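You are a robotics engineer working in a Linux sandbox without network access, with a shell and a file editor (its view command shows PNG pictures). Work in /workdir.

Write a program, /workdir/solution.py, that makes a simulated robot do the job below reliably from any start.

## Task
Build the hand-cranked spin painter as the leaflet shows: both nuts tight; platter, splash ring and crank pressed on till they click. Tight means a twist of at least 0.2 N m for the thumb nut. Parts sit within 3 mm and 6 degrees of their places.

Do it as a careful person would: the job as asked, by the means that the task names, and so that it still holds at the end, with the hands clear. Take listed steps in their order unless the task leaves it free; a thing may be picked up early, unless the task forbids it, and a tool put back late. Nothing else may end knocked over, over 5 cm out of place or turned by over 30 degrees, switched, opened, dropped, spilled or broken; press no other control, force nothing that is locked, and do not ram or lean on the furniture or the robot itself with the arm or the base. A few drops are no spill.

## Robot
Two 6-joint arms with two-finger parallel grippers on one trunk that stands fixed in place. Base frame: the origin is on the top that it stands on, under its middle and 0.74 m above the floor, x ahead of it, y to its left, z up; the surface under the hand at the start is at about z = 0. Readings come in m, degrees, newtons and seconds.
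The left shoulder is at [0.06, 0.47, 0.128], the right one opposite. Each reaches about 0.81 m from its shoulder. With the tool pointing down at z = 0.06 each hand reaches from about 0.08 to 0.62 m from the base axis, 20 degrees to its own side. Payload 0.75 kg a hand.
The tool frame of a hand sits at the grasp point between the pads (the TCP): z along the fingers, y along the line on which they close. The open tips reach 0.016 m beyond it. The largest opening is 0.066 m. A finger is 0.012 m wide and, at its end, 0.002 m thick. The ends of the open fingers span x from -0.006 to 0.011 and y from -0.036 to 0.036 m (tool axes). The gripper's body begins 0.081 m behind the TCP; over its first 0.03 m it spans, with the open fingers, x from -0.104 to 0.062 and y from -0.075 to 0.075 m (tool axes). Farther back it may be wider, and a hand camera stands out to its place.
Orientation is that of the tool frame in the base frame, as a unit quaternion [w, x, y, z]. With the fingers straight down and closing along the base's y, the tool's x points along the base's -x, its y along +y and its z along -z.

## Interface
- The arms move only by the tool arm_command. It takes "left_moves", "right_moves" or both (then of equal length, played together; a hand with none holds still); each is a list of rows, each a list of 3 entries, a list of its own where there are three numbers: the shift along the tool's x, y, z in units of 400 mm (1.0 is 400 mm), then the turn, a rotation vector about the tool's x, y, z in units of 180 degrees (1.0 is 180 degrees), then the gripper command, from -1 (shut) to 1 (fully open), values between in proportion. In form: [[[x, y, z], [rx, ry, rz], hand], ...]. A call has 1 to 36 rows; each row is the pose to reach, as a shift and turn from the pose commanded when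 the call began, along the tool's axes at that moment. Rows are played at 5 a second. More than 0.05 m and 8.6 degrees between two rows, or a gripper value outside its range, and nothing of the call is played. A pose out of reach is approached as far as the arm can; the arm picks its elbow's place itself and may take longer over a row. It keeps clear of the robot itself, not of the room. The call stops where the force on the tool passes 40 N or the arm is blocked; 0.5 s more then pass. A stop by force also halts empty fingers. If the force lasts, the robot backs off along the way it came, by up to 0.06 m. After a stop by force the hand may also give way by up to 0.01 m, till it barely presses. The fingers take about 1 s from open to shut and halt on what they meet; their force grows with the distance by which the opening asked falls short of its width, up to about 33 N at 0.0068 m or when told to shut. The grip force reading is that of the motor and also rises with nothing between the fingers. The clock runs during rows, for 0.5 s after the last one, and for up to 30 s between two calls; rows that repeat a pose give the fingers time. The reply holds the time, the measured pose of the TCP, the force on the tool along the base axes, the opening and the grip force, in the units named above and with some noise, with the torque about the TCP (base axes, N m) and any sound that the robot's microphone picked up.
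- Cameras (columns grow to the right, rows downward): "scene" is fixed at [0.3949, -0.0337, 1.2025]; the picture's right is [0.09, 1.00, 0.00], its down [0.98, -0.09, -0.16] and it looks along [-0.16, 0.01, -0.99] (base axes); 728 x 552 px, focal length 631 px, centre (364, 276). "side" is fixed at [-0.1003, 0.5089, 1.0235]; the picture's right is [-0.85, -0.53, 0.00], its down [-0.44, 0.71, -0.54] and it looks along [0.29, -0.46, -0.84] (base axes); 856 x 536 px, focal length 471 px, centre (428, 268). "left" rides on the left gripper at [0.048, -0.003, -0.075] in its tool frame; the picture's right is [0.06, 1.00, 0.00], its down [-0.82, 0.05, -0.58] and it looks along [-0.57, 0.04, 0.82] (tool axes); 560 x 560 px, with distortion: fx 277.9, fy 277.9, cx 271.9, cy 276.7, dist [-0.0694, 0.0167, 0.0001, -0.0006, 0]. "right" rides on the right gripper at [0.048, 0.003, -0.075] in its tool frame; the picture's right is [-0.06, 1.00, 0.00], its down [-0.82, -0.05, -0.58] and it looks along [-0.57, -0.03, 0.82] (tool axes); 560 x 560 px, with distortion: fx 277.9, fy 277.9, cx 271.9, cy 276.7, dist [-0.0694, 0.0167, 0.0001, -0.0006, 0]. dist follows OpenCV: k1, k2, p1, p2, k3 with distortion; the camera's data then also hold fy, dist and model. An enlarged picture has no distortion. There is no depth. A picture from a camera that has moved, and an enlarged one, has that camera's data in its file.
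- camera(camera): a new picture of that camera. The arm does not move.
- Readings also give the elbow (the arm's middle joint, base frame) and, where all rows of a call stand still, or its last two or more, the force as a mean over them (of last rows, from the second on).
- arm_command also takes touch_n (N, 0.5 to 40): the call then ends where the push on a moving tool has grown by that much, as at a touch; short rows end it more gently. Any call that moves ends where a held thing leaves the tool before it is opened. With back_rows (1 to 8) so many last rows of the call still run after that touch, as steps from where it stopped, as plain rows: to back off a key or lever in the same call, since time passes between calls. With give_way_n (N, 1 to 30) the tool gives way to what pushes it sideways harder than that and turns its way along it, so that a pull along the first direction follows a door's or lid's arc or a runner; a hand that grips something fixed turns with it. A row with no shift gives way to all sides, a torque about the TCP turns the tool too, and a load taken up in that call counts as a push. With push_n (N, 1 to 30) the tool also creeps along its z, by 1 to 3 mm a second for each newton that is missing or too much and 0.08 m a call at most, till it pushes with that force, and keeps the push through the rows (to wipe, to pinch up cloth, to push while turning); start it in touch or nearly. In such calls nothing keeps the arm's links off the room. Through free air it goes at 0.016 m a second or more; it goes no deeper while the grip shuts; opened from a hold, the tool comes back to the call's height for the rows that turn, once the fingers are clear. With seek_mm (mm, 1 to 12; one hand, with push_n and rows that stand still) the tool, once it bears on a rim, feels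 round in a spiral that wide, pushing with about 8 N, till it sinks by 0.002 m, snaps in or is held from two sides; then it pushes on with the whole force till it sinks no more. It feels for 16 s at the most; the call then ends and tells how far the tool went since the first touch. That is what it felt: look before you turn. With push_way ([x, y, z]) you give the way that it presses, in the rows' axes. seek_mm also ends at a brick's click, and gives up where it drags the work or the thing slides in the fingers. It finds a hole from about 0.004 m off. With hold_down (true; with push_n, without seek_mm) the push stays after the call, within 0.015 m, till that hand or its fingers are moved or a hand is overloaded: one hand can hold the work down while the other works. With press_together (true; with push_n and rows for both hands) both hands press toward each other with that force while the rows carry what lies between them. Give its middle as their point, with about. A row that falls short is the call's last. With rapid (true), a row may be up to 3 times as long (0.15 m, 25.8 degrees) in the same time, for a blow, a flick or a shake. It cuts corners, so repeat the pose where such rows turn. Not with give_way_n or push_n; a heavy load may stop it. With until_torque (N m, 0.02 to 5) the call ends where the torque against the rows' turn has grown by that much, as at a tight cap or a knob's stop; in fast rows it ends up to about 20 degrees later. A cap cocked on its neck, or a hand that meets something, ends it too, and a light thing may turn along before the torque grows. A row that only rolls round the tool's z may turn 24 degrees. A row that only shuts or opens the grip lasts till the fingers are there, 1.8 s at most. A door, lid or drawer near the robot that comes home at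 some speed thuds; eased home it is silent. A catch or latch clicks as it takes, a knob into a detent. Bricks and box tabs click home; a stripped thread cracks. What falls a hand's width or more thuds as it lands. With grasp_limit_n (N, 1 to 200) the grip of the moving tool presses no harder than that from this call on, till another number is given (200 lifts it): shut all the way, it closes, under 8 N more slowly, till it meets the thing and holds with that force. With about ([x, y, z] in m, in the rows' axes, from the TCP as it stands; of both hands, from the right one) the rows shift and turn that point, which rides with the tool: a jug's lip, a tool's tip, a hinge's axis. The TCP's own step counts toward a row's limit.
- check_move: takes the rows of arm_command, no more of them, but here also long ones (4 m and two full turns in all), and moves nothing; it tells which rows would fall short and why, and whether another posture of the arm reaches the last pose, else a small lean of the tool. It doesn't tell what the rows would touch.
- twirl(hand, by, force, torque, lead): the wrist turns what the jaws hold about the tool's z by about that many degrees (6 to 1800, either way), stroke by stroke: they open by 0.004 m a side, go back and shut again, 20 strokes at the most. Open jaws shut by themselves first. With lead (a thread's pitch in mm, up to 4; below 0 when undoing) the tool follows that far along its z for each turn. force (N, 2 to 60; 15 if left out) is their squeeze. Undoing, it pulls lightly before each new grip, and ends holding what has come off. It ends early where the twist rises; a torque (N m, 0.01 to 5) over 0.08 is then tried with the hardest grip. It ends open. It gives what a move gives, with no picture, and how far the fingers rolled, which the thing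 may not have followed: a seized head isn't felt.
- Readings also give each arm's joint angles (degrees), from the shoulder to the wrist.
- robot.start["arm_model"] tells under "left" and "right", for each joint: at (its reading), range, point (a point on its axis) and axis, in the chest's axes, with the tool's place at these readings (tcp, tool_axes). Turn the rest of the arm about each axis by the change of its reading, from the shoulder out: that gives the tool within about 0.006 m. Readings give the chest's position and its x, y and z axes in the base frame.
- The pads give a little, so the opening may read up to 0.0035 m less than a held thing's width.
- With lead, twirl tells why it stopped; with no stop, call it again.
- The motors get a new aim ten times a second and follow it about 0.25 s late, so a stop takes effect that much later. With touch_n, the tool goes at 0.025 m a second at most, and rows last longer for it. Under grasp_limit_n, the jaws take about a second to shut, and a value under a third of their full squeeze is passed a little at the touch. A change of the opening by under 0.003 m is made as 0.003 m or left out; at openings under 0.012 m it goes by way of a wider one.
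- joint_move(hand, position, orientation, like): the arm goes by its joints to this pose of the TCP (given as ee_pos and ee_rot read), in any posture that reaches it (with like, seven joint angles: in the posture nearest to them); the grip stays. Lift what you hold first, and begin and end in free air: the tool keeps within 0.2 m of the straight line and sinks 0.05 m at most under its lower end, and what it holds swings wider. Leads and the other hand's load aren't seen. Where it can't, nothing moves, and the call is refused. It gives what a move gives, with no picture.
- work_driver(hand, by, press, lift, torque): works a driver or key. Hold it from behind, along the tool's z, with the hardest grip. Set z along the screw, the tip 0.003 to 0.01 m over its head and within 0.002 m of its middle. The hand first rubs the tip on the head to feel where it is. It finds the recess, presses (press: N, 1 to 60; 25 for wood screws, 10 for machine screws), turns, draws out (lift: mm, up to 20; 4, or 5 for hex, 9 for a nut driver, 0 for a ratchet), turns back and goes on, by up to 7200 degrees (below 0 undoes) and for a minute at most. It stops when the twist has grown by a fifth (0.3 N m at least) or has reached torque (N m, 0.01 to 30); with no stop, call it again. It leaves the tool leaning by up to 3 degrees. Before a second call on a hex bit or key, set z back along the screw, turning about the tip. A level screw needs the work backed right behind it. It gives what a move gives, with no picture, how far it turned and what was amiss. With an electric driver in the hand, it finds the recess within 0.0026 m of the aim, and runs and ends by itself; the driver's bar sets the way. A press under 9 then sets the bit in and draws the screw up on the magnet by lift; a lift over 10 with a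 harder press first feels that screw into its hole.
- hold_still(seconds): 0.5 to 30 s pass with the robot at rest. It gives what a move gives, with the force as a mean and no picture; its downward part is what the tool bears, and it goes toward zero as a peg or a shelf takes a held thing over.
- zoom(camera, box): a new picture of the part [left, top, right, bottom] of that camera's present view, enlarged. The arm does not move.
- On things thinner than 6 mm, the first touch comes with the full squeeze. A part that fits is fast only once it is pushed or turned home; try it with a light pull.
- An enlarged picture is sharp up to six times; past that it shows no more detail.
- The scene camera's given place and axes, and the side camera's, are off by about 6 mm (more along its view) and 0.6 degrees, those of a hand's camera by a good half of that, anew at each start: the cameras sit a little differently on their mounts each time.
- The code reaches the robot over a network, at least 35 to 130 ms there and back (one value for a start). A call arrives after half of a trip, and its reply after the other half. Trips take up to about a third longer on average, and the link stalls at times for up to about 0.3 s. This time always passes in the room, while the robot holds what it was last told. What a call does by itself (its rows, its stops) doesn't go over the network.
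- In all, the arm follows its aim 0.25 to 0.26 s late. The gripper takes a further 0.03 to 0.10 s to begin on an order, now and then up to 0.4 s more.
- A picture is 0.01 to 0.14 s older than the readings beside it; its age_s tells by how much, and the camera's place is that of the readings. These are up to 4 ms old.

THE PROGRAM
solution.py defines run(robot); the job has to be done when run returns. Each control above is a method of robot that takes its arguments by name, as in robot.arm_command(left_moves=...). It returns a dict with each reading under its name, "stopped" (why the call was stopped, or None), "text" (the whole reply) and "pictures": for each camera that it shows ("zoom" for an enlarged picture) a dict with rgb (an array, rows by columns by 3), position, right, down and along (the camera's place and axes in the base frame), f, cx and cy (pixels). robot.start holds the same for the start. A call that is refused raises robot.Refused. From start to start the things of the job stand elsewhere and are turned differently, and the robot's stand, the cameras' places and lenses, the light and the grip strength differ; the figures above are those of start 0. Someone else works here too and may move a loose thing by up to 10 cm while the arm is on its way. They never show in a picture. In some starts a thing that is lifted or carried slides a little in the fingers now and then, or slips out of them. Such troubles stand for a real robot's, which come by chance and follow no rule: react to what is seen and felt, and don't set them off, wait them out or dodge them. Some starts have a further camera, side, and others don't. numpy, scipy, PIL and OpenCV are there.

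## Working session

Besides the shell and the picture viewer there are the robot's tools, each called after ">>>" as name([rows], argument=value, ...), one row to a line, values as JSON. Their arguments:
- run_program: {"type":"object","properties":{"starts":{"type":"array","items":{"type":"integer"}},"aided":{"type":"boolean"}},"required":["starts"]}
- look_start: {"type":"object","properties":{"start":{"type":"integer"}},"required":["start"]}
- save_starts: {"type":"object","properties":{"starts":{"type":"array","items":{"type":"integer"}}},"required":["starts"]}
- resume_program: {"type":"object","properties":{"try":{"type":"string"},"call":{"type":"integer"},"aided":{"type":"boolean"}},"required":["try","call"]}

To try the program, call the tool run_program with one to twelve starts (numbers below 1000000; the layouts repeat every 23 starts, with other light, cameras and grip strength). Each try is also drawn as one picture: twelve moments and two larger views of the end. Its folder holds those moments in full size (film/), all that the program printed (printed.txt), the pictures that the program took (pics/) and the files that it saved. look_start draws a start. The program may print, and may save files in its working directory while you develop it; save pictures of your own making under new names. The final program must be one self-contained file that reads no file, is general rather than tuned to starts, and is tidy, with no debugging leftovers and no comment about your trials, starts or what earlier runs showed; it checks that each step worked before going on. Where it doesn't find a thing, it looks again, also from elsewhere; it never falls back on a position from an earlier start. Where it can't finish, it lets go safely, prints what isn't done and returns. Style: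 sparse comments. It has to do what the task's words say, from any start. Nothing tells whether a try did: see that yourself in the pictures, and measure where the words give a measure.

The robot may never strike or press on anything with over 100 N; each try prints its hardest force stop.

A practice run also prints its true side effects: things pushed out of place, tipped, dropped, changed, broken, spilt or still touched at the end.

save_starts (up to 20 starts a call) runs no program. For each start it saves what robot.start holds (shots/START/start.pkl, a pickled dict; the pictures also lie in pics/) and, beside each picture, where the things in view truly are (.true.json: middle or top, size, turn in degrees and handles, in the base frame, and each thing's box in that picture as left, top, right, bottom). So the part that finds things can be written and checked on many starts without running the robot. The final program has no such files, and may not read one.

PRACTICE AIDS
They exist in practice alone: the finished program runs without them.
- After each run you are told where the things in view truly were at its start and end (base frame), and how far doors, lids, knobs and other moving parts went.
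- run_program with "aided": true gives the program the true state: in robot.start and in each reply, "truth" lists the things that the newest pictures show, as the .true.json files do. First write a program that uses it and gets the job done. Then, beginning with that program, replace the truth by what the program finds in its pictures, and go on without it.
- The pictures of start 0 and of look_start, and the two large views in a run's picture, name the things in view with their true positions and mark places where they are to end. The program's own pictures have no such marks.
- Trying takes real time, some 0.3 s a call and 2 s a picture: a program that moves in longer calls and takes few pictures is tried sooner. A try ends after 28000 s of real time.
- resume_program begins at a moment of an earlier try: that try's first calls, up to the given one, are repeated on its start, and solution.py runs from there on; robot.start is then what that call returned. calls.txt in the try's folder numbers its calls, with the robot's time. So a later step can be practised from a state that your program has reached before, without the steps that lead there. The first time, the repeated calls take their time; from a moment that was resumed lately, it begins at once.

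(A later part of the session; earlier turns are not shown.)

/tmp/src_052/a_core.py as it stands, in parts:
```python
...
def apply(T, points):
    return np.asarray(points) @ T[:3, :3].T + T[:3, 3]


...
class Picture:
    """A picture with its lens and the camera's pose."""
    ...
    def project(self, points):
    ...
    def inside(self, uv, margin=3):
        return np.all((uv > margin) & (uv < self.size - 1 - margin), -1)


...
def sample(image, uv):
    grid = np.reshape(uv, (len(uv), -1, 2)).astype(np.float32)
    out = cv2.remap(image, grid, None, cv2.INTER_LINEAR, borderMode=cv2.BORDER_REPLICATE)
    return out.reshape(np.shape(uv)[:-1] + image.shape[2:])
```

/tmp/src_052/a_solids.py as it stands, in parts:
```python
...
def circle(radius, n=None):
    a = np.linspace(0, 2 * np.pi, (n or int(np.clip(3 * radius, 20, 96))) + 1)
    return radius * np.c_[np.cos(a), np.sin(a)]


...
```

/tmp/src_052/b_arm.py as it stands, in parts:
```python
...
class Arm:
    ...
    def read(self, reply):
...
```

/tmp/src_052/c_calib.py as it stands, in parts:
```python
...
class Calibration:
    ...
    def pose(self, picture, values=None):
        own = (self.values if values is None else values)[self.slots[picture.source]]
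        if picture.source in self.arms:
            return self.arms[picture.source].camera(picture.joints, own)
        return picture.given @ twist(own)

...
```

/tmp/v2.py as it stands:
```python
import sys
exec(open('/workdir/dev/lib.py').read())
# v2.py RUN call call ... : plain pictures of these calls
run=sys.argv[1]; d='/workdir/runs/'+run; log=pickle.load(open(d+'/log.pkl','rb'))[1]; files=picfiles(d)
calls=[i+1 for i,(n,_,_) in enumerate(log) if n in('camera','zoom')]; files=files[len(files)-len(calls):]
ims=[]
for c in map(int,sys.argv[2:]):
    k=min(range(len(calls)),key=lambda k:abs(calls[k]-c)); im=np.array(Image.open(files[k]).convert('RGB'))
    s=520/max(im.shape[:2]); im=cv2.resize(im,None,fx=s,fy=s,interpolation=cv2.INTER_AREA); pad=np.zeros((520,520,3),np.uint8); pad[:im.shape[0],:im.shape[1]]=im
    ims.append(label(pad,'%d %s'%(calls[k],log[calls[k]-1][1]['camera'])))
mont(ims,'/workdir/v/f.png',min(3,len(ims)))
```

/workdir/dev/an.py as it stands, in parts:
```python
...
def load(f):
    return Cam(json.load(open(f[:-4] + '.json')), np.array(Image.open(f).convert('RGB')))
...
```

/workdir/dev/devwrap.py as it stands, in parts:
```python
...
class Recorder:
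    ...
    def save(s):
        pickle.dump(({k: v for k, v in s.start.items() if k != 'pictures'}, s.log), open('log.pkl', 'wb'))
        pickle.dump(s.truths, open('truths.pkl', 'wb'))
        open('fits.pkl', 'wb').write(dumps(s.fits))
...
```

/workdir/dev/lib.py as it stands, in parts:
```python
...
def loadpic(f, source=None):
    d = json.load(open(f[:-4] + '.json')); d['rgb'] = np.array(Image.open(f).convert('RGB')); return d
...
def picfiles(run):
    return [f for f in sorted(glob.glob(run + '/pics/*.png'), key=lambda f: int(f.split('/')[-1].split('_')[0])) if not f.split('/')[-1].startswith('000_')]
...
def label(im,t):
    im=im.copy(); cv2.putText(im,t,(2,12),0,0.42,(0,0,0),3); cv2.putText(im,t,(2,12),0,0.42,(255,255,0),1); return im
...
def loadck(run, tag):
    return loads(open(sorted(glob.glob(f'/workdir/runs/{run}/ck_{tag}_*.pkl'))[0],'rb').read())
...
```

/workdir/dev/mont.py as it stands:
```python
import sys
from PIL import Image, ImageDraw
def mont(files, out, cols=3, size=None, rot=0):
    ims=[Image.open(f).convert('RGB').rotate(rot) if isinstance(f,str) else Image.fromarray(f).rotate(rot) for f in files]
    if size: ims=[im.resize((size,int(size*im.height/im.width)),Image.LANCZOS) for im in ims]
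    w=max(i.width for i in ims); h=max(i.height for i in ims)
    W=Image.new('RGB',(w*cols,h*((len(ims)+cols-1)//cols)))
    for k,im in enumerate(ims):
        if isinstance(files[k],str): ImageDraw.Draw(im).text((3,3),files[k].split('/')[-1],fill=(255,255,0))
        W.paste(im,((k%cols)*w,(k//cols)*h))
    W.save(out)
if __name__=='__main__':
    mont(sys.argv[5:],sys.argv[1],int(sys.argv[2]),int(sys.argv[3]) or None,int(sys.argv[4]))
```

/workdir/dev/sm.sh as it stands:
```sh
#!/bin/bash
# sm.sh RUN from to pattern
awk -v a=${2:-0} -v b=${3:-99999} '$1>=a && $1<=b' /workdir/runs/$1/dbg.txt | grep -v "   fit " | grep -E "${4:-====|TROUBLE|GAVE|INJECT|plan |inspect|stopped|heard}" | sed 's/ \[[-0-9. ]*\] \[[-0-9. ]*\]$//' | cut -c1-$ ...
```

View /workdir/v/f.png

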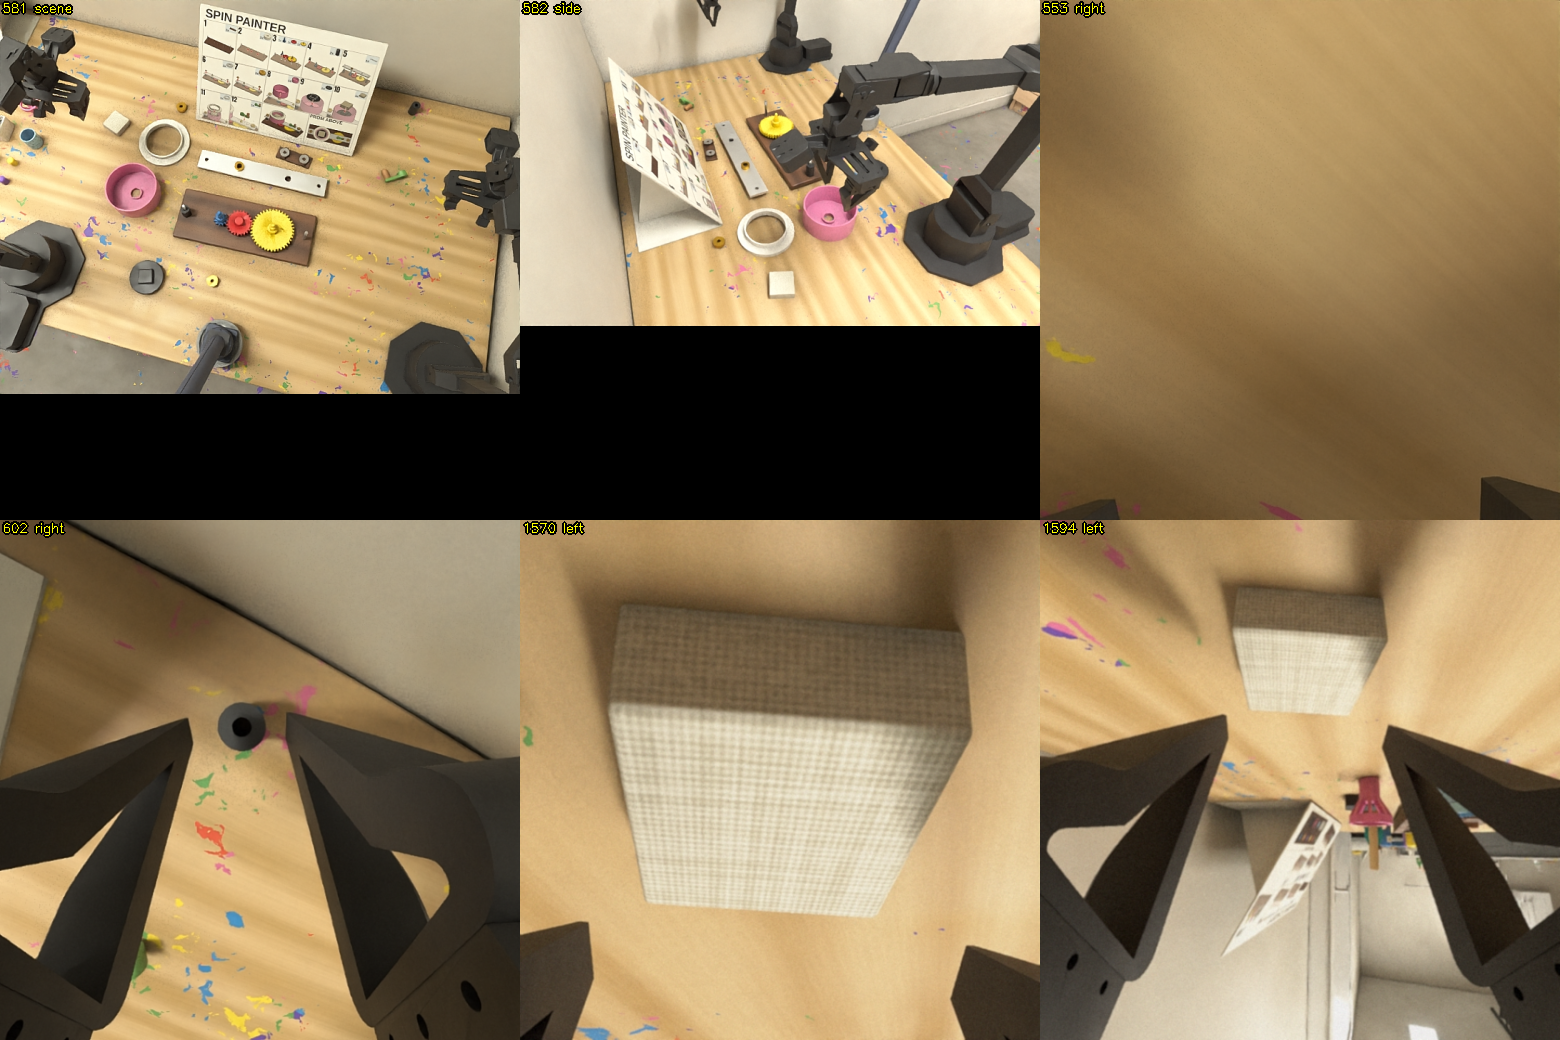

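```bash
cd /workdir/dev; export PYTHONPATH=.:$PYTHONPATH; cat > /tmp/v3.py <<'E'
import sys
exec(open('/workdir/dev/lib.py').read())
ws=loadck(sys.argv[1],sys.argv[2])
print('leaflet',pose(ws.room.leaflet),'upset',[k.name for k in ws.upset])
for p in ws.room.parts: print(p.kind.name,pose(p.T),round(p.score,2),'F'*p.fitted,'perched'*p.perched)
E
python /tmp/v3.py 052_start73 15; cat > /tmp/v4.py <<'E'
import sys
exec(open('/workdir/dev/lib.py').read())
ims=[]
for r in sys.argv[1:]:
    ws=loadck(r,'0'); f=glob.glob(f'/workdir/runs/{r}/pics/000_scene.png')[0]
    p=Picture(loadpic(f),'scene'); p.T=ws.calibration.pose(p); im=p.rgb.copy(); L=ws.room.leaflet
    for d,c in ((0,(255,0,0)),(0.2,(0,160,0)),(0.25,(0,0,255)),(0.305,(255,0,255))):
        for u in p.project(apply(L,[(d,y,0) for y in np.arange(-0.7,0.7,0.02)])): cv2.circle(im,tuple(u.astype(int)),1,c,-1)
    for u in p.project(np.array([(L[0,3]+0.25,y,0) for y in np.arange(-0.7,0.7,0.02)])): cv2.circle(im,tuple(u.astype(int)),1,(0,0,0),-1)
    ims.append(label(im[:260],r+pose(L)))
mont(ims,'/workdir/v/f.png',2)
E
python /tmp/v4.py 052_start73 052_start75 052_start77 052_start80 052_start92 052_start93 051_start71 051_start72 051_start74 051_start76 051_start78 051_start79
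```

```text
leaflet [525.0 9.6 0.0 | -0.1 tilt 0.0] upset ['axle collar', 'splash tub', 'platter', 'thumb nut', 'long spacer', 'large gear']
splash tub [263.3 79.7 61.0 | -86.3 tilt 0.0] 1.44 F 
base [268.3 20.4 0.0 | -86.3 tilt 0.0] 0.79 F 
bridge plate [267.8 21.0 53.0 | -86.2 tilt 0.0] 0.79 F 
thumb nut [277.8 -124.3 63.0 | -77.9 tilt 0.0] 1.04 F 
large gear [272.7 -46.8 26.0 | 94.5 tilt 0.0] 0.79 F 
medium gear [267.4 34.0 26.0 | 100.8 tilt 0.0] 0.79 F 
small gear [264.3 79.0 26.0 | -90.5 tilt 0.0] 0.79 F 
thumb nut [258.7 164.9 63.0 | -86.3 tilt 0.0] 0.79 F 
washer [259.4 165.7 61.0 | -86.3 tilt 0.0] 0.79 F 
washer [278.3 -124.8 61.0 | -86.3 tilt 0.0] 0.79 F 
long spacer [278.3 -124.0 18.0 | -86.3 tilt 0.0] 0.79 F 
long spacer [258.0 165.9 18.0 | -86.3 tilt 0.0] 0.79 F 
axle collar [272.5 -47.0 18.0 | -86.3 tilt 0.0] 0.79 F 
axle collar [267.9 33.8 18.0 | -86.3 tilt 0.0] 0.79 F 
axle collar [264.8 79.4 18.0 | -86.3 tilt 0.0] 0.79 F 
splash ring [440.8 279.0 0.0 | 0.0 tilt 0.0] 1.4  
small blank canvas [460.3 417.2 0.0 | 69.3 tilt 0.0] 1.49  
washer rest [486.2 -56.3 0.0 | 83.2 tilt 0.0] 1.38  
bridge rest [418.0 10.8 0.0 | -89.6 tilt 0.0] 1.09  
crank [498.9 -334.5 12.0 | 120.8 tilt 90.0] 1.14  
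long spacer [115.4 207.3 23.7 | 1.3 tilt 99.7] 0.79  perched
platter [442.5 399.1 17.0 | 66.3 tilt 8.9] 0.43  perched
platter [264.5 79.2 75.7 | -86.2 tilt 0.0] 2.0 F 
```

View /workdir/v/f.png

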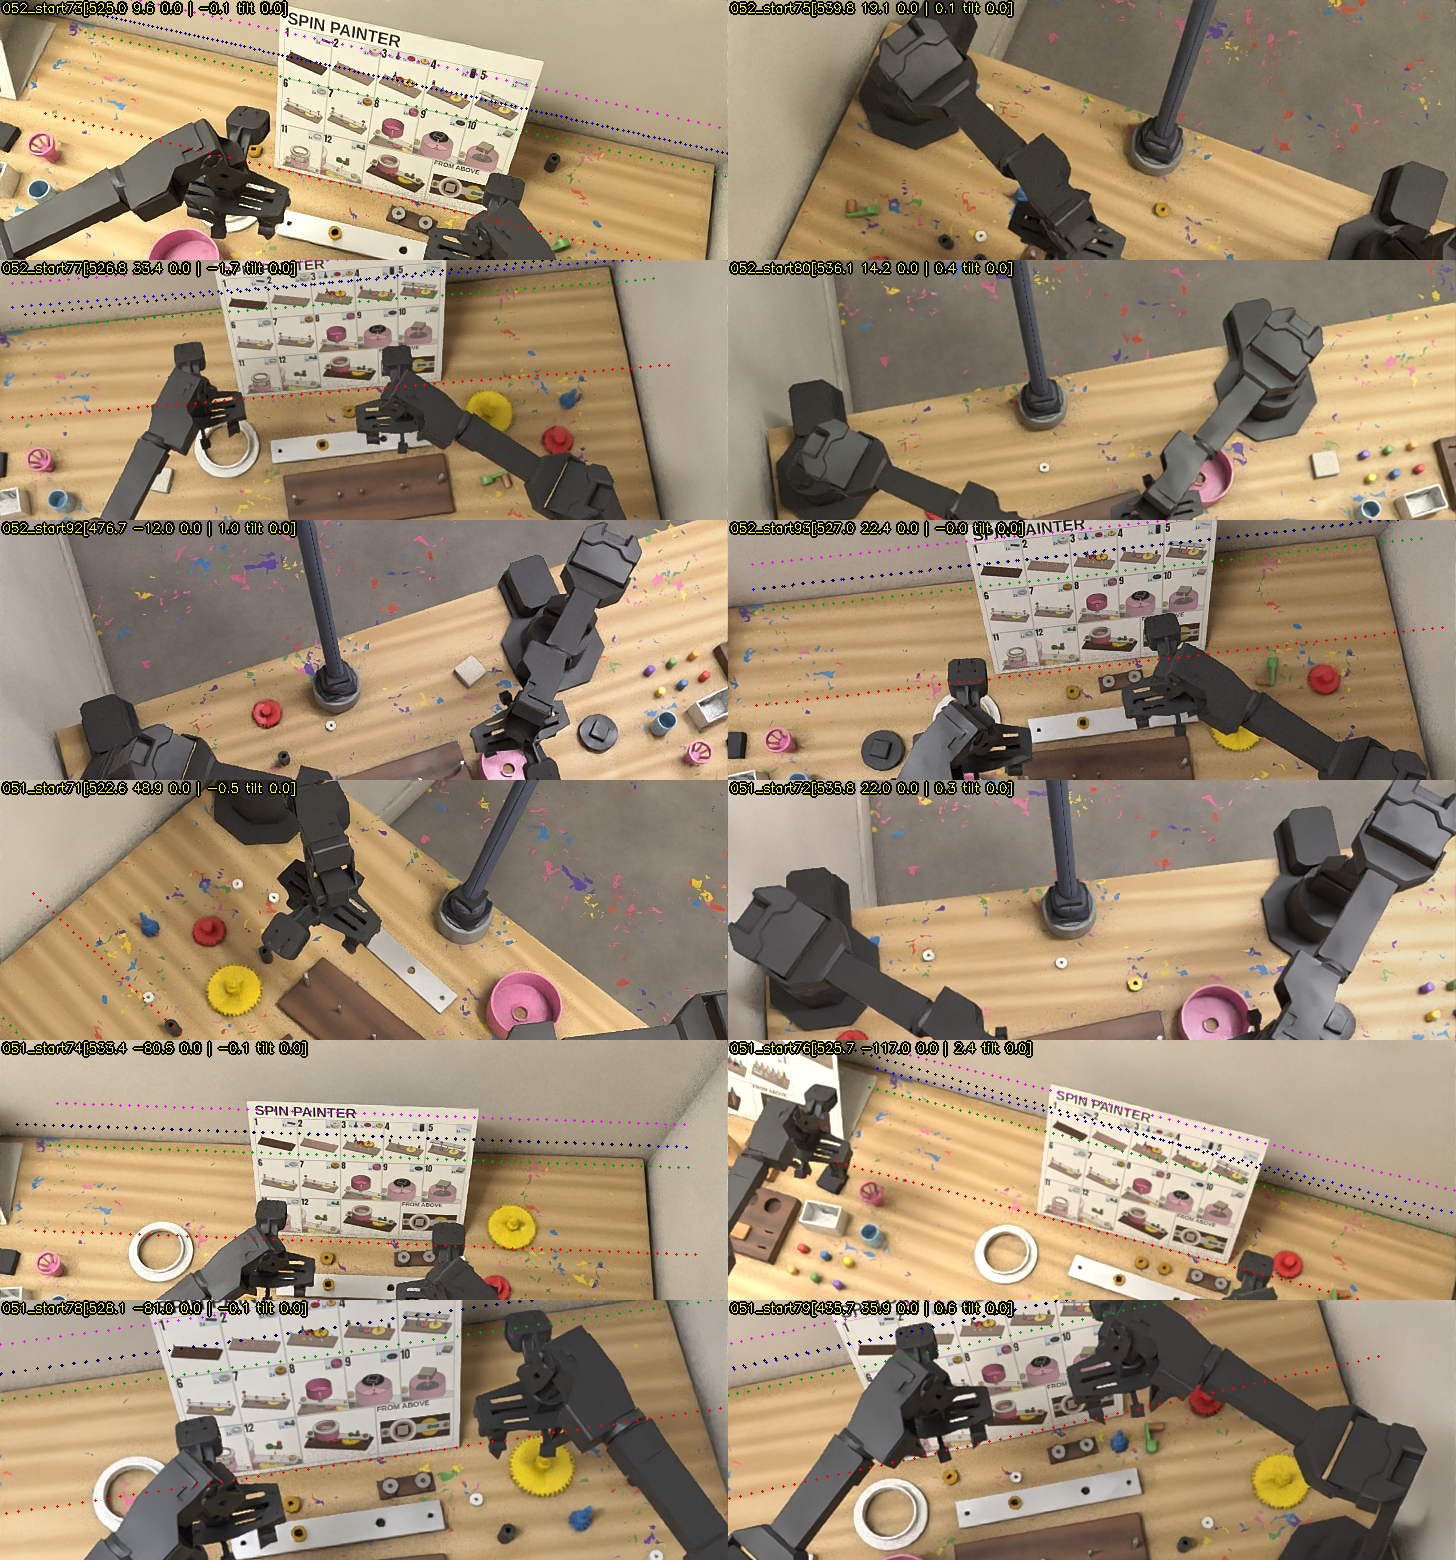

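```bash
cd /workdir/dev; export PYTHONPATH=.:$PYTHONPATH; cat > /tmp/v5.py <<'E'
import sys
exec(open('/workdir/dev/lib.py').read())
runs={}
for d in sorted(glob.glob('/workdir/runs/04[5-9]_*')+glob.glob('/workdir/runs/05*')):
    if glob.glob(d+'/ck_0_*'): runs[int(d.split('start')[1])%23]=d.split('/')[-1]
ims=[]
for k,r in sorted(runs.items()):
    ws=loadck(r,'0'); fs=[f for f in picfiles('/workdir/runs/'+r) if f.endswith('scene.png')]
    p=Picture(loadpic(fs[0]),'scene'); p.T=ws.calibration.pose(p); L=ws.room.leaflet
    xs=np.arange(0.9,-0.2,-0.003); ys=np.arange(0.75,-0.8,-0.003)
    g=np.stack(np.meshgrid(xs,ys,[0.0],indexing='ij'),-1)[:,:,0]; uv=p.project(g); im=sample(p.rgb,uv)*p.inside(uv)[...,None].astype(np.uint8)
    for x in (0.7,0.75,0.8): im[int((0.9-x)/0.003),::4]=(255,0,0) if x==0.75 else (0,0,255)
    for y in (-0.55,-0.6,-0.65): im[::4,int((0.75-y)/0.003)]=(255,0,0) if y==-0.6 else (0,0,255)
    ims.append(label(im,'%d %s L%.0f sh%s'%(k,r,L[0,3]*1e3,ws.arms['right'].shoulder[:2])))
mont(ims,'/workdir/v/f.png',3)
E
python /tmp/v5.py
```

```text
(no output)
```

View /workdir/v/f.png

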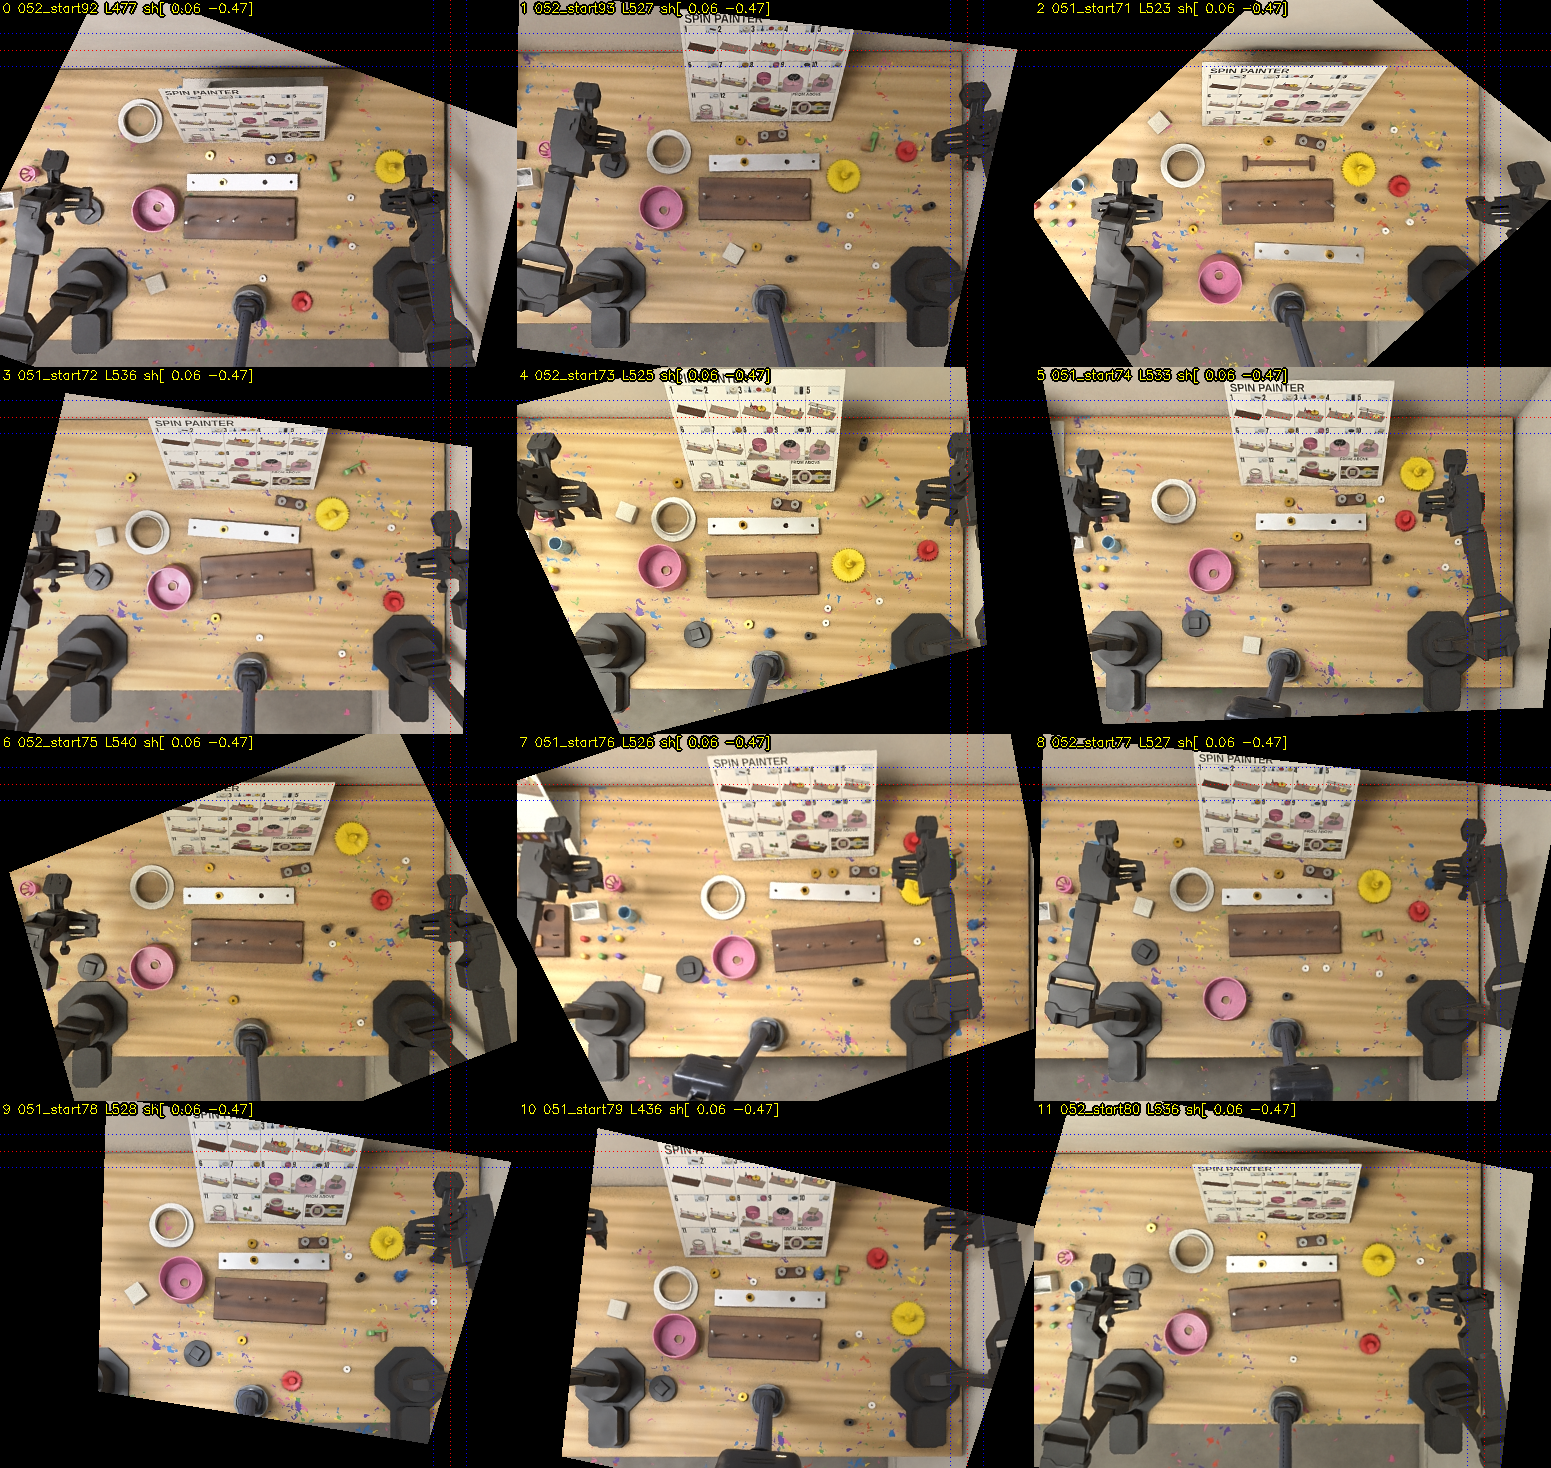

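```bash
cd /workdir/runs; ../dev/sm.sh 052_start92 1720 1760 "." 170 | grep -v "approach" | head -24; echo; ../dev/sm.sh 052_start92 850 1520 "" 170 | tail -22; echo; ../dev/sm.sh 052_start77 1380 1700 "====|TROUBLE|GAVE|INJECT|plan |inspect|stopped|heard|check|sight" 170 | tail -34; echo;  ../dev/sm.sh 052_start93 1000 1700 "====|TROUBLE|GAVE|INJECT|plan |inspect|stopped|heard|check|sight" 170 | tail -38
```

```text
1721    lower
1722    lower
1723    lower
1724    lower
1724 TROUBLE the thumb nut has left the fingers 
1726    carry (-140.69 -268.82 -76.45 | -0.28 -0.15 -37.62)
1727 TROUBLE the thumb nut has left the fingers 
1728    carry (1.06 2.15 -39.64 | 1.00 0.07 0.44)
1729 TROUBLE the thumb nut has left the fingers 
1730    carry (0.62 4.83 -39.87 | 0.84 0.06 -0.17)
1731 TROUBLE the thumb nut has left the fingers 
1732    carry (0.46 0.39 -29.74 | -0.23 0.20 0.07)
1733 TROUBLE the thumb nut has left the fingers 
1733 GAVE UP
1734    carry (0.92 -0.35 -28.76 | -0.26 0.10 0.36)
1736    carry (0.96 0.06 -27.95 | -0.16 0.11 -0.23)
1738    carry (1.19 0.36 -32.83 | -0.07 0.10 0.09)
1739 INJECT flip impossible
1739 ==== seat 12 thumb nut real 3267 clock 1962.0
1742 INJECT slip thumb nut [246.5 104.8 133.5 | -109.6 tilt 0.8] 0.0
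1742 TROUBLE the part slipped out of the fingers 
1745    carry (-138.57 -192.74 -137.24 | 0.46 0.25 10.46)
1746 TROUBLE the thumb nut has left the fingers 
1747    carry (5.92 3.42 -32.58 | 0.33 0.01 0.67)

 916 TROUBLE the washer is not found 
1033 TROUBLE the washer is not found 
1150 plan washer [257.8 71.9 62.7 | -90.4 tilt 10.4] direct right 7.9 2.9 5.0
1156 inspect washer [250.1 83.8 57.8 | -91.2 tilt 21.2] 0.26 0.57 perched True
1156 TROUBLE the washer was not where it had been seen 
1275 TROUBLE the washer is not found 
1392 plan washer [257.5 70.7 60.9 | -90.5 tilt 2.0] direct right 8.8 2.4 6.3
1398 inspect washer [260.8 80.0 56.5 | 5.9 tilt 25.8] 0.32 0.50 perched True
1398 TROUBLE the washer was not where it had been seen 
1517 TROUBLE the washer is not found 
1517 GAVE UP
1518 ==== seat 11 thumb nut real 2845 clock 1653.8
1518 plan thumb nut [435.7 120.4 0.0 | 4.8 tilt 0.0] direct left 3.7 2.2 1.5

1520 plan platter [368.0 434.9 16.8 | -18.3 tilt 3.0] direct left 1.5 0.5 1.0
1523 sight (2.31 -1.58 0.00 | 0.00 0.00 1.33) 0.06
1523 TROUBLE the place of the platter is not seen 
1544 check platter (-0.04 1.28 2.31 | -0.14 2.90 -29.68) 0.15 0.81 excess 4.3
1548 check platter (0.09 -0.01 2.32 | -0.10 -0.23 -4.15) 0.13 0.79 excess 2.5
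1552 check platter (-1.04 0.01 5.14 | -2.96 -0.18 -7.17) 0.10 0.83 excess 7.2
1552 plan platter [368.0 434.9 16.8 | -18.3 tilt 3.0] direct left 1.9 0.0 1.8
1555 sight (-2.68 2.30 0.00 | 0.00 0.00 1.33) 0.07
1555 TROUBLE the place of the platter is not seen 
1576 check platter (0.07 0.08 2.33 | -3.14 0.17 -12.03) 0.16 0.81 excess 4.5
1580 check platter (-1.13 0.06 -3.84 | 3.30 0.26 -13.96) 0.15 0.94 excess -1.6
1583 check platter (-0.95 0.03 -3.02 | -0.11 -0.35 -11.15) 0.11 0.88 excess -2.8
1583 plan platter [368.0 434.9 16.8 | -18.3 tilt 3.0] direct left 2.5 0.5 2.0
1586 sight (0.03 0.08 0.00 | 0.00 0.00 1.33) 0.10
1586 TROUBLE the place of the platter is not seen 
1607 check platter (-0.01 -0.06 -4.79 | -3.25 3.03 -8.17) 0.17 0.96 excess -1.8
1610 check platter (0.10 -0.02 2.84 | -3.29 -3.52 2.64) 0.17 0.85 excess 6.1
1613 check platter (-0.92 -0.05 0.08 | 1.12 -2.70 -44.70) 0.10 0.85 excess 2.0
1613 plan platter [368.0 434.9 16.8 | -18.3 tilt 3.0] direct left 2.8 0.4 2.4
1616 sight (-1.53 1.18 0.00 | 0.00 0.00 2.67) 0.11
1616 TROUBLE the place of the platter is not seen 
1637 check platter (0.99 0.06 12.61 | 0.14 3.07 -3.71) 0.12 0.77 excess 14.7
1640 check platter (-0.00 1.09 -0.03 | 0.01 -0.04 -34.58) 0.10 0.88 excess -0.0
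1643 check platter (0.01 2.10 -0.10 | 0.22 -2.95 -5.04) 0.12 0.90 excess 1.9
1643 plan platter [368.0 434.9 16.8 | -18.3 tilt 3.0] direct left 3.0 0.5 2.5
1646 sight (-1.58 1.87 0.00 | 0.00 0.00 -0.00) 0.16
1646 TROUBLE the place of the platter is not seen 
1667 check platter (-2.00 2.04 4.80 | 0.53 -0.26 -36.76) 0.17 0.85 excess 5.2
1670 check platter (-0.04 -0.02 -0.08 | 3.01 -0.01 2.69) 0.14 0.75 excess 2.0
1673 check platter (0.05 1.93 7.49 | -2.95 5.63 1.48) 0.14 0.79 excess 11.8
1673 plan platter [368.0 434.4 16.7 | -19.4 tilt 3.7] direct left 4.6 0.5 4.1
1677 sight (-2.40 0.83 0.00 | 0.00 0.00 -5.33) 0.07
1677 TROUBLE the place of the platter is not seen 
1677 GAVE UP

1256 inspect platter [302.5 543.6 2.6 | -106.5 tilt 0.2] 0.37 1.00 
1256 TROUBLE the platter was not where it had been seen 
1272 check platter (1.01 -0.04 5.01 | 3.12 -6.04 -12.07) 0.10 0.04 excess 9.6
1276 check platter (-1.02 -0.04 0.17 | -2.75 -0.49 -12.70) 0.09 0.00 excess 2.1
1279 check platter (0.05 2.09 9.97 | 0.13 0.04 0.24) 0.10 0.02 excess 10.1
1279 plan platter [301.6 524.5 2.9 | 162.1 tilt 21.0] direct left 4.6 2.1 2.4
1282 sight (-0.10 0.10 0.00 | 0.00 0.00 -1.33) 0.64
1285 inspect platter [304.0 543.4 1.6 | 1.6 tilt 0.9] 0.43 0.98 
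1285 TROUBLE the platter lies otherwise than it had seemed 
1301 check platter (-0.04 0.98 5.26 | -3.03 3.31 -1.63) 0.11 0.00 excess 8.3
1304 check platter (0.01 -0.10 -6.41 | -0.42 0.05 -9.67) 0.11 0.00 excess -6.1
1307 check platter (0.00 1.18 -5.20 | -2.72 3.29 -2.44) 0.14 0.00 excess -2.3
1307 plan platter [304.0 543.4 1.6 | -178.4 tilt 0.9] direct left 2.0 0.0 2.0
1310 sight (0.06 0.06 0.00 | 0.00 0.00 1.33) 0.65
1313 inspect platter [303.7 543.5 1.6 | -178.3 tilt 0.9] 0.38 0.98 
1313 TROUBLE the platter was not where it had been seen 
1329 check platter (-0.05 0.06 0.27 | 3.00 -0.24 13.91) 0.12 0.02 excess 2.3
1333 check platter (-0.04 -0.01 2.69 | -0.29 1.55 -6.16) 0.15 0.00 excess 3.8
1336 check platter (-0.00 0.07 2.22 | -0.36 0.32 -1.93) 0.12 0.00 excess 2.6
1336 plan platter [131.9 114.5 18.4 | 61.8 tilt 8.2] direct left 2.5 0.1 2.5
1339 sight (-0.04 -0.00 0.00 | 0.00 0.00 1.33) 0.64
1342 inspect platter [124.7 91.4 30.5 | -148.7 tilt 121.5] 0.30 0.86 perched False
1342 TROUBLE the platter was not where it had been seen 
1358 check platter (0.01 -0.04 -4.85 | 0.12 -0.09 3.00) 0.08 0.00 excess -4.7
1361 check platter (-0.94 -0.07 10.55 | -0.21 -0.29 18.69) 0.13 0.00 excess 10.8
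1364 check platter (-0.01 2.03 -2.66 | -5.86 -1.59 -7.76) 0.15 0.00 excess 1.4
1440 plan platter [419.5 300.7 11.1 | 164.8 tilt 20.0] direct left 5.6 2.5 3.1
1444 sight (0.23 -0.25 0.00 | 0.00 0.00 -0.00) 0.63
1447 inspect platter [424.1 303.5 13.0 | 158.8 tilt 31.0] 0.16 0.04 perched True
1447 TROUBLE the platter was not where it had been seen 
1463 check platter (1.97 0.07 -5.13 | -2.75 0.34 6.60) 0.08 0.00 excess -3.2
1467 check platter (-0.00 -0.11 -9.95 | 0.45 2.72 8.00) 0.08 0.02 excess -8.1
1470 check platter (-0.06 -0.96 -1.34 | -2.03 -6.53 -14.75) 0.12 0.02 excess 3.2
1494 plan platter [302.3 525.2 2.9 | 167.2 tilt 21.0] direct left 7.7 3.9 3.7
1497 sight (-0.14 0.11 0.00 | 0.00 0.00 1.33) 0.70
1500 inspect platter [304.1 544.1 2.1 | 19.2 tilt 1.3] 0.42 0.98 
1500 TROUBLE the platter lies otherwise than it had seemed 
1500 GAVE UP
```

```bash
cd /workdir/runs; ../dev/sm.sh 052_start77 1400 1520 "====|TROUBLE|GAVE|INJECT|plan |inspect|stopped|heard|check|sight" 170 | tail -16; echo;  ../dev/sm.sh 052_start93 1100 1256 "====|TROUBLE|GAVE|INJECT|plan |inspect|stopped|heard|check|sight" 170 | tail -18; python - <<'E'
import pickle
log=pickle.load(open('/workdir/runs/052_start92/log.pkl','rb'))[1]
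for i in range(1712,1730):
    n,kw,r=log[i]; print(i+1,n,r.get('left_grip_width'),r.get('left_grasp_force'),r.get('left_ee_pos'),r.get('left_force'))
E
cd ../dev; export PYTHONPATH=.:$PYTHONPATH; python /tmp/v2.py 052_start93 1256 1285 1260; cp ../v/f.png ../v/g1.png; python /tmp/v2.py 052_start77 1523 1544 1527;  cp ../v/f.png ../v/g2.png;  python /tmp/v2.py 052_start92 1724 1540 1541; python - <<'E'
from PIL import Image
ims=[Image.open('/workdir/v/'+f) for f in ('g1.png','g2.png','f.png')]
o=Image.new('RGB',(ims[0].width,sum(i.height for i in ims)))
for k,i in enumerate(ims): o.paste(i,(0,k*i.height))
o.save('/workdir/v/f.png')
E
```

```text
1443 check splash tub (0.14 0.60 0.09 | -0.17 0.03 -0.00) 0.76 1.00 excess 0.3
1443 ==== seat 14 platter real 3123 clock 1826.9
1443 plan platter [244.6 416.7 0.0 | 58.3 tilt 0.0] direct left 0.0 0.0 0.0
1446 sight (0.24 -0.72 0.00 | 0.00 0.00 1.33) 0.65
1448 inspect platter [244.4 416.1 -1.2 | 58.3 tilt 0.0] 0.74 1.00 
1460 INJECT slip platter [287.2 64.9 112.9 | 3.6 tilt 0.4] 0.0
1460 TROUBLE the part slipped out of the fingers 
1483 check platter (-0.05 0.08 2.64 | -2.95 -0.43 -14.43) 0.15 0.83 excess 4.7
1486 check platter (-1.04 0.16 -2.26 | 2.32 -5.35 -40.98) 0.11 0.92 excess 1.6
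1489 check platter (-0.00 -0.07 -2.61 | -0.33 -2.86 -15.27) 0.13 0.92 excess -0.7
1493 inspect platter [13.0 -37.3 23.2 | 20.7 tilt 37.6] 0.31 0.71 perched False
1493 TROUBLE the platter was not where it had been seen 
1514 check platter (-0.02 1.94 0.32 | -5.66 -6.12 -4.56) 0.12 0.90 excess 5.9
1517 check platter (-0.01 0.08 -2.47 | -0.12 -3.04 -8.90) 0.17 0.90 excess -0.4
1520 check platter (-0.01 2.29 7.49 | -2.32 -0.29 -17.42) 0.17 0.85 excess 9.1
1520 plan platter [368.0 434.9 16.8 | -18.3 tilt 3.0] direct left 1.5 0.5 1.0

1186 inspect platter [404.1 460.1 0.0 | 69.5 tilt 0.0] 0.71 1.00 
1195    [arm_command] heard: thud
1197 INJECT slip platter [411.4 360.4 115.4 | 48.7 tilt 0.4] 0.0
1197 TROUBLE the part slipped out of the fingers 
1215 check platter (0.87 0.03 -0.18 | -0.03 0.24 -0.24) 0.16 0.00 excess -0.0
1218 check platter (-0.02 -0.00 10.02 | -0.08 2.69 -19.03) 0.10 0.00 excess 11.9
1221 check platter (-1.09 1.05 6.35 | -5.22 -4.49 -29.32) 0.09 0.00 excess 10.9
1221 plan platter [306.9 548.6 2.9 | -120.7 tilt 21.0] direct left 1.0 0.6 0.5
1224 sight (-0.04 -0.15 0.00 | 0.00 0.00 1.33) 0.65
1227 inspect platter [303.1 541.7 2.6 | 73.0 tilt 0.2] 0.44 0.96 
1227 TROUBLE the platter lies otherwise than it had seemed 
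1243 check platter (-1.03 -0.06 -1.19 | -0.23 -3.07 1.54) 0.12 0.00 excess 0.9
1246 check platter (0.07 -1.03 -7.52 | -0.12 3.04 7.39) 0.09 0.04 excess -5.5
1249 check platter (0.06 -0.01 -2.53 | 0.03 -0.26 8.55) 0.10 0.04 excess -2.4
1249 plan platter [303.1 541.7 2.6 | -107.0 tilt 0.2] direct left 1.5 0.0 1.5
1253 sight (0.04 -0.05 0.00 | 0.00 0.00 1.33) 0.74
1256 inspect platter [302.5 543.6 2.6 | -106.5 tilt 0.2] 0.37 1.00 
1256 TROUBLE the platter was not where it had been seen 
1713 arm_command 0.0241 33.1 [0.2428, 0.1676, 0.0963] [0.1, -0.1, -1.5]
1714 arm_command 0.0241 32.7 [0.2435, 0.1679, 0.1071] [-0.7, -0.6, -3.4]
1715 zoom None None None None
1716 camera None None None None
1717 arm_command 0.0241 33.1 [0.2457, 0.1678, 0.1042] [2.4, -4.1, 0.2]
1718 arm_command 0.0241 33.2 [0.2462, 0.1668, 0.1021] [0.6, -3.2, 1.1]
1719 arm_command 0.0241 33.2 [0.2456, 0.1676, 0.0997] [0.1, -2.4, 1.0]
1720 arm_command 0.0241 32.9 [0.2461, 0.1679, 0.099] [1.4, -1.1, 1.5]
1721 arm_command 0.0241 33.2 [0.2463, 0.1684, 0.0971] [-1.2, -1.4, 1.6]
1722 arm_command 0.0241 33.4 [0.246, 0.1684, 0.0954] [-0.7, -1.0, 1.8]
1723 arm_command 0.0238 33.7 [0.247, 0.1687, 0.0935] [0.2, -0.9, 2.5]
1724 arm_command 0.0202 31.9 [0.2477, 0.1712, 0.0904] [-2.2, 4.3, 9.4]
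1725 arm_command 0.0196 33.0 [0.2478, 0.1716, 0.0908] [1.1, 0.2, 1.8]
1726 arm_command 0.018 33.0 [0.2469, 0.1694, 0.1188] [0.0, 0.4, -3.8]
1727 arm_command 0.018 32.8 [0.101, -0.1033, 0.0578] [0.3, -4.7, 1.0]
1728 arm_command 0.018 32.6 [0.1014, -0.1041, 0.0836] [-0.4, 11.2, -1.8]
1729 arm_command 0.018 33.0 [0.1011, -0.1034, 0.051] [1.2, -8.3, 0.2]
1730 arm_command 0.018 33.0 [0.1018, -0.1068, 0.0838] [0.0, 12.2, -1.3]
```

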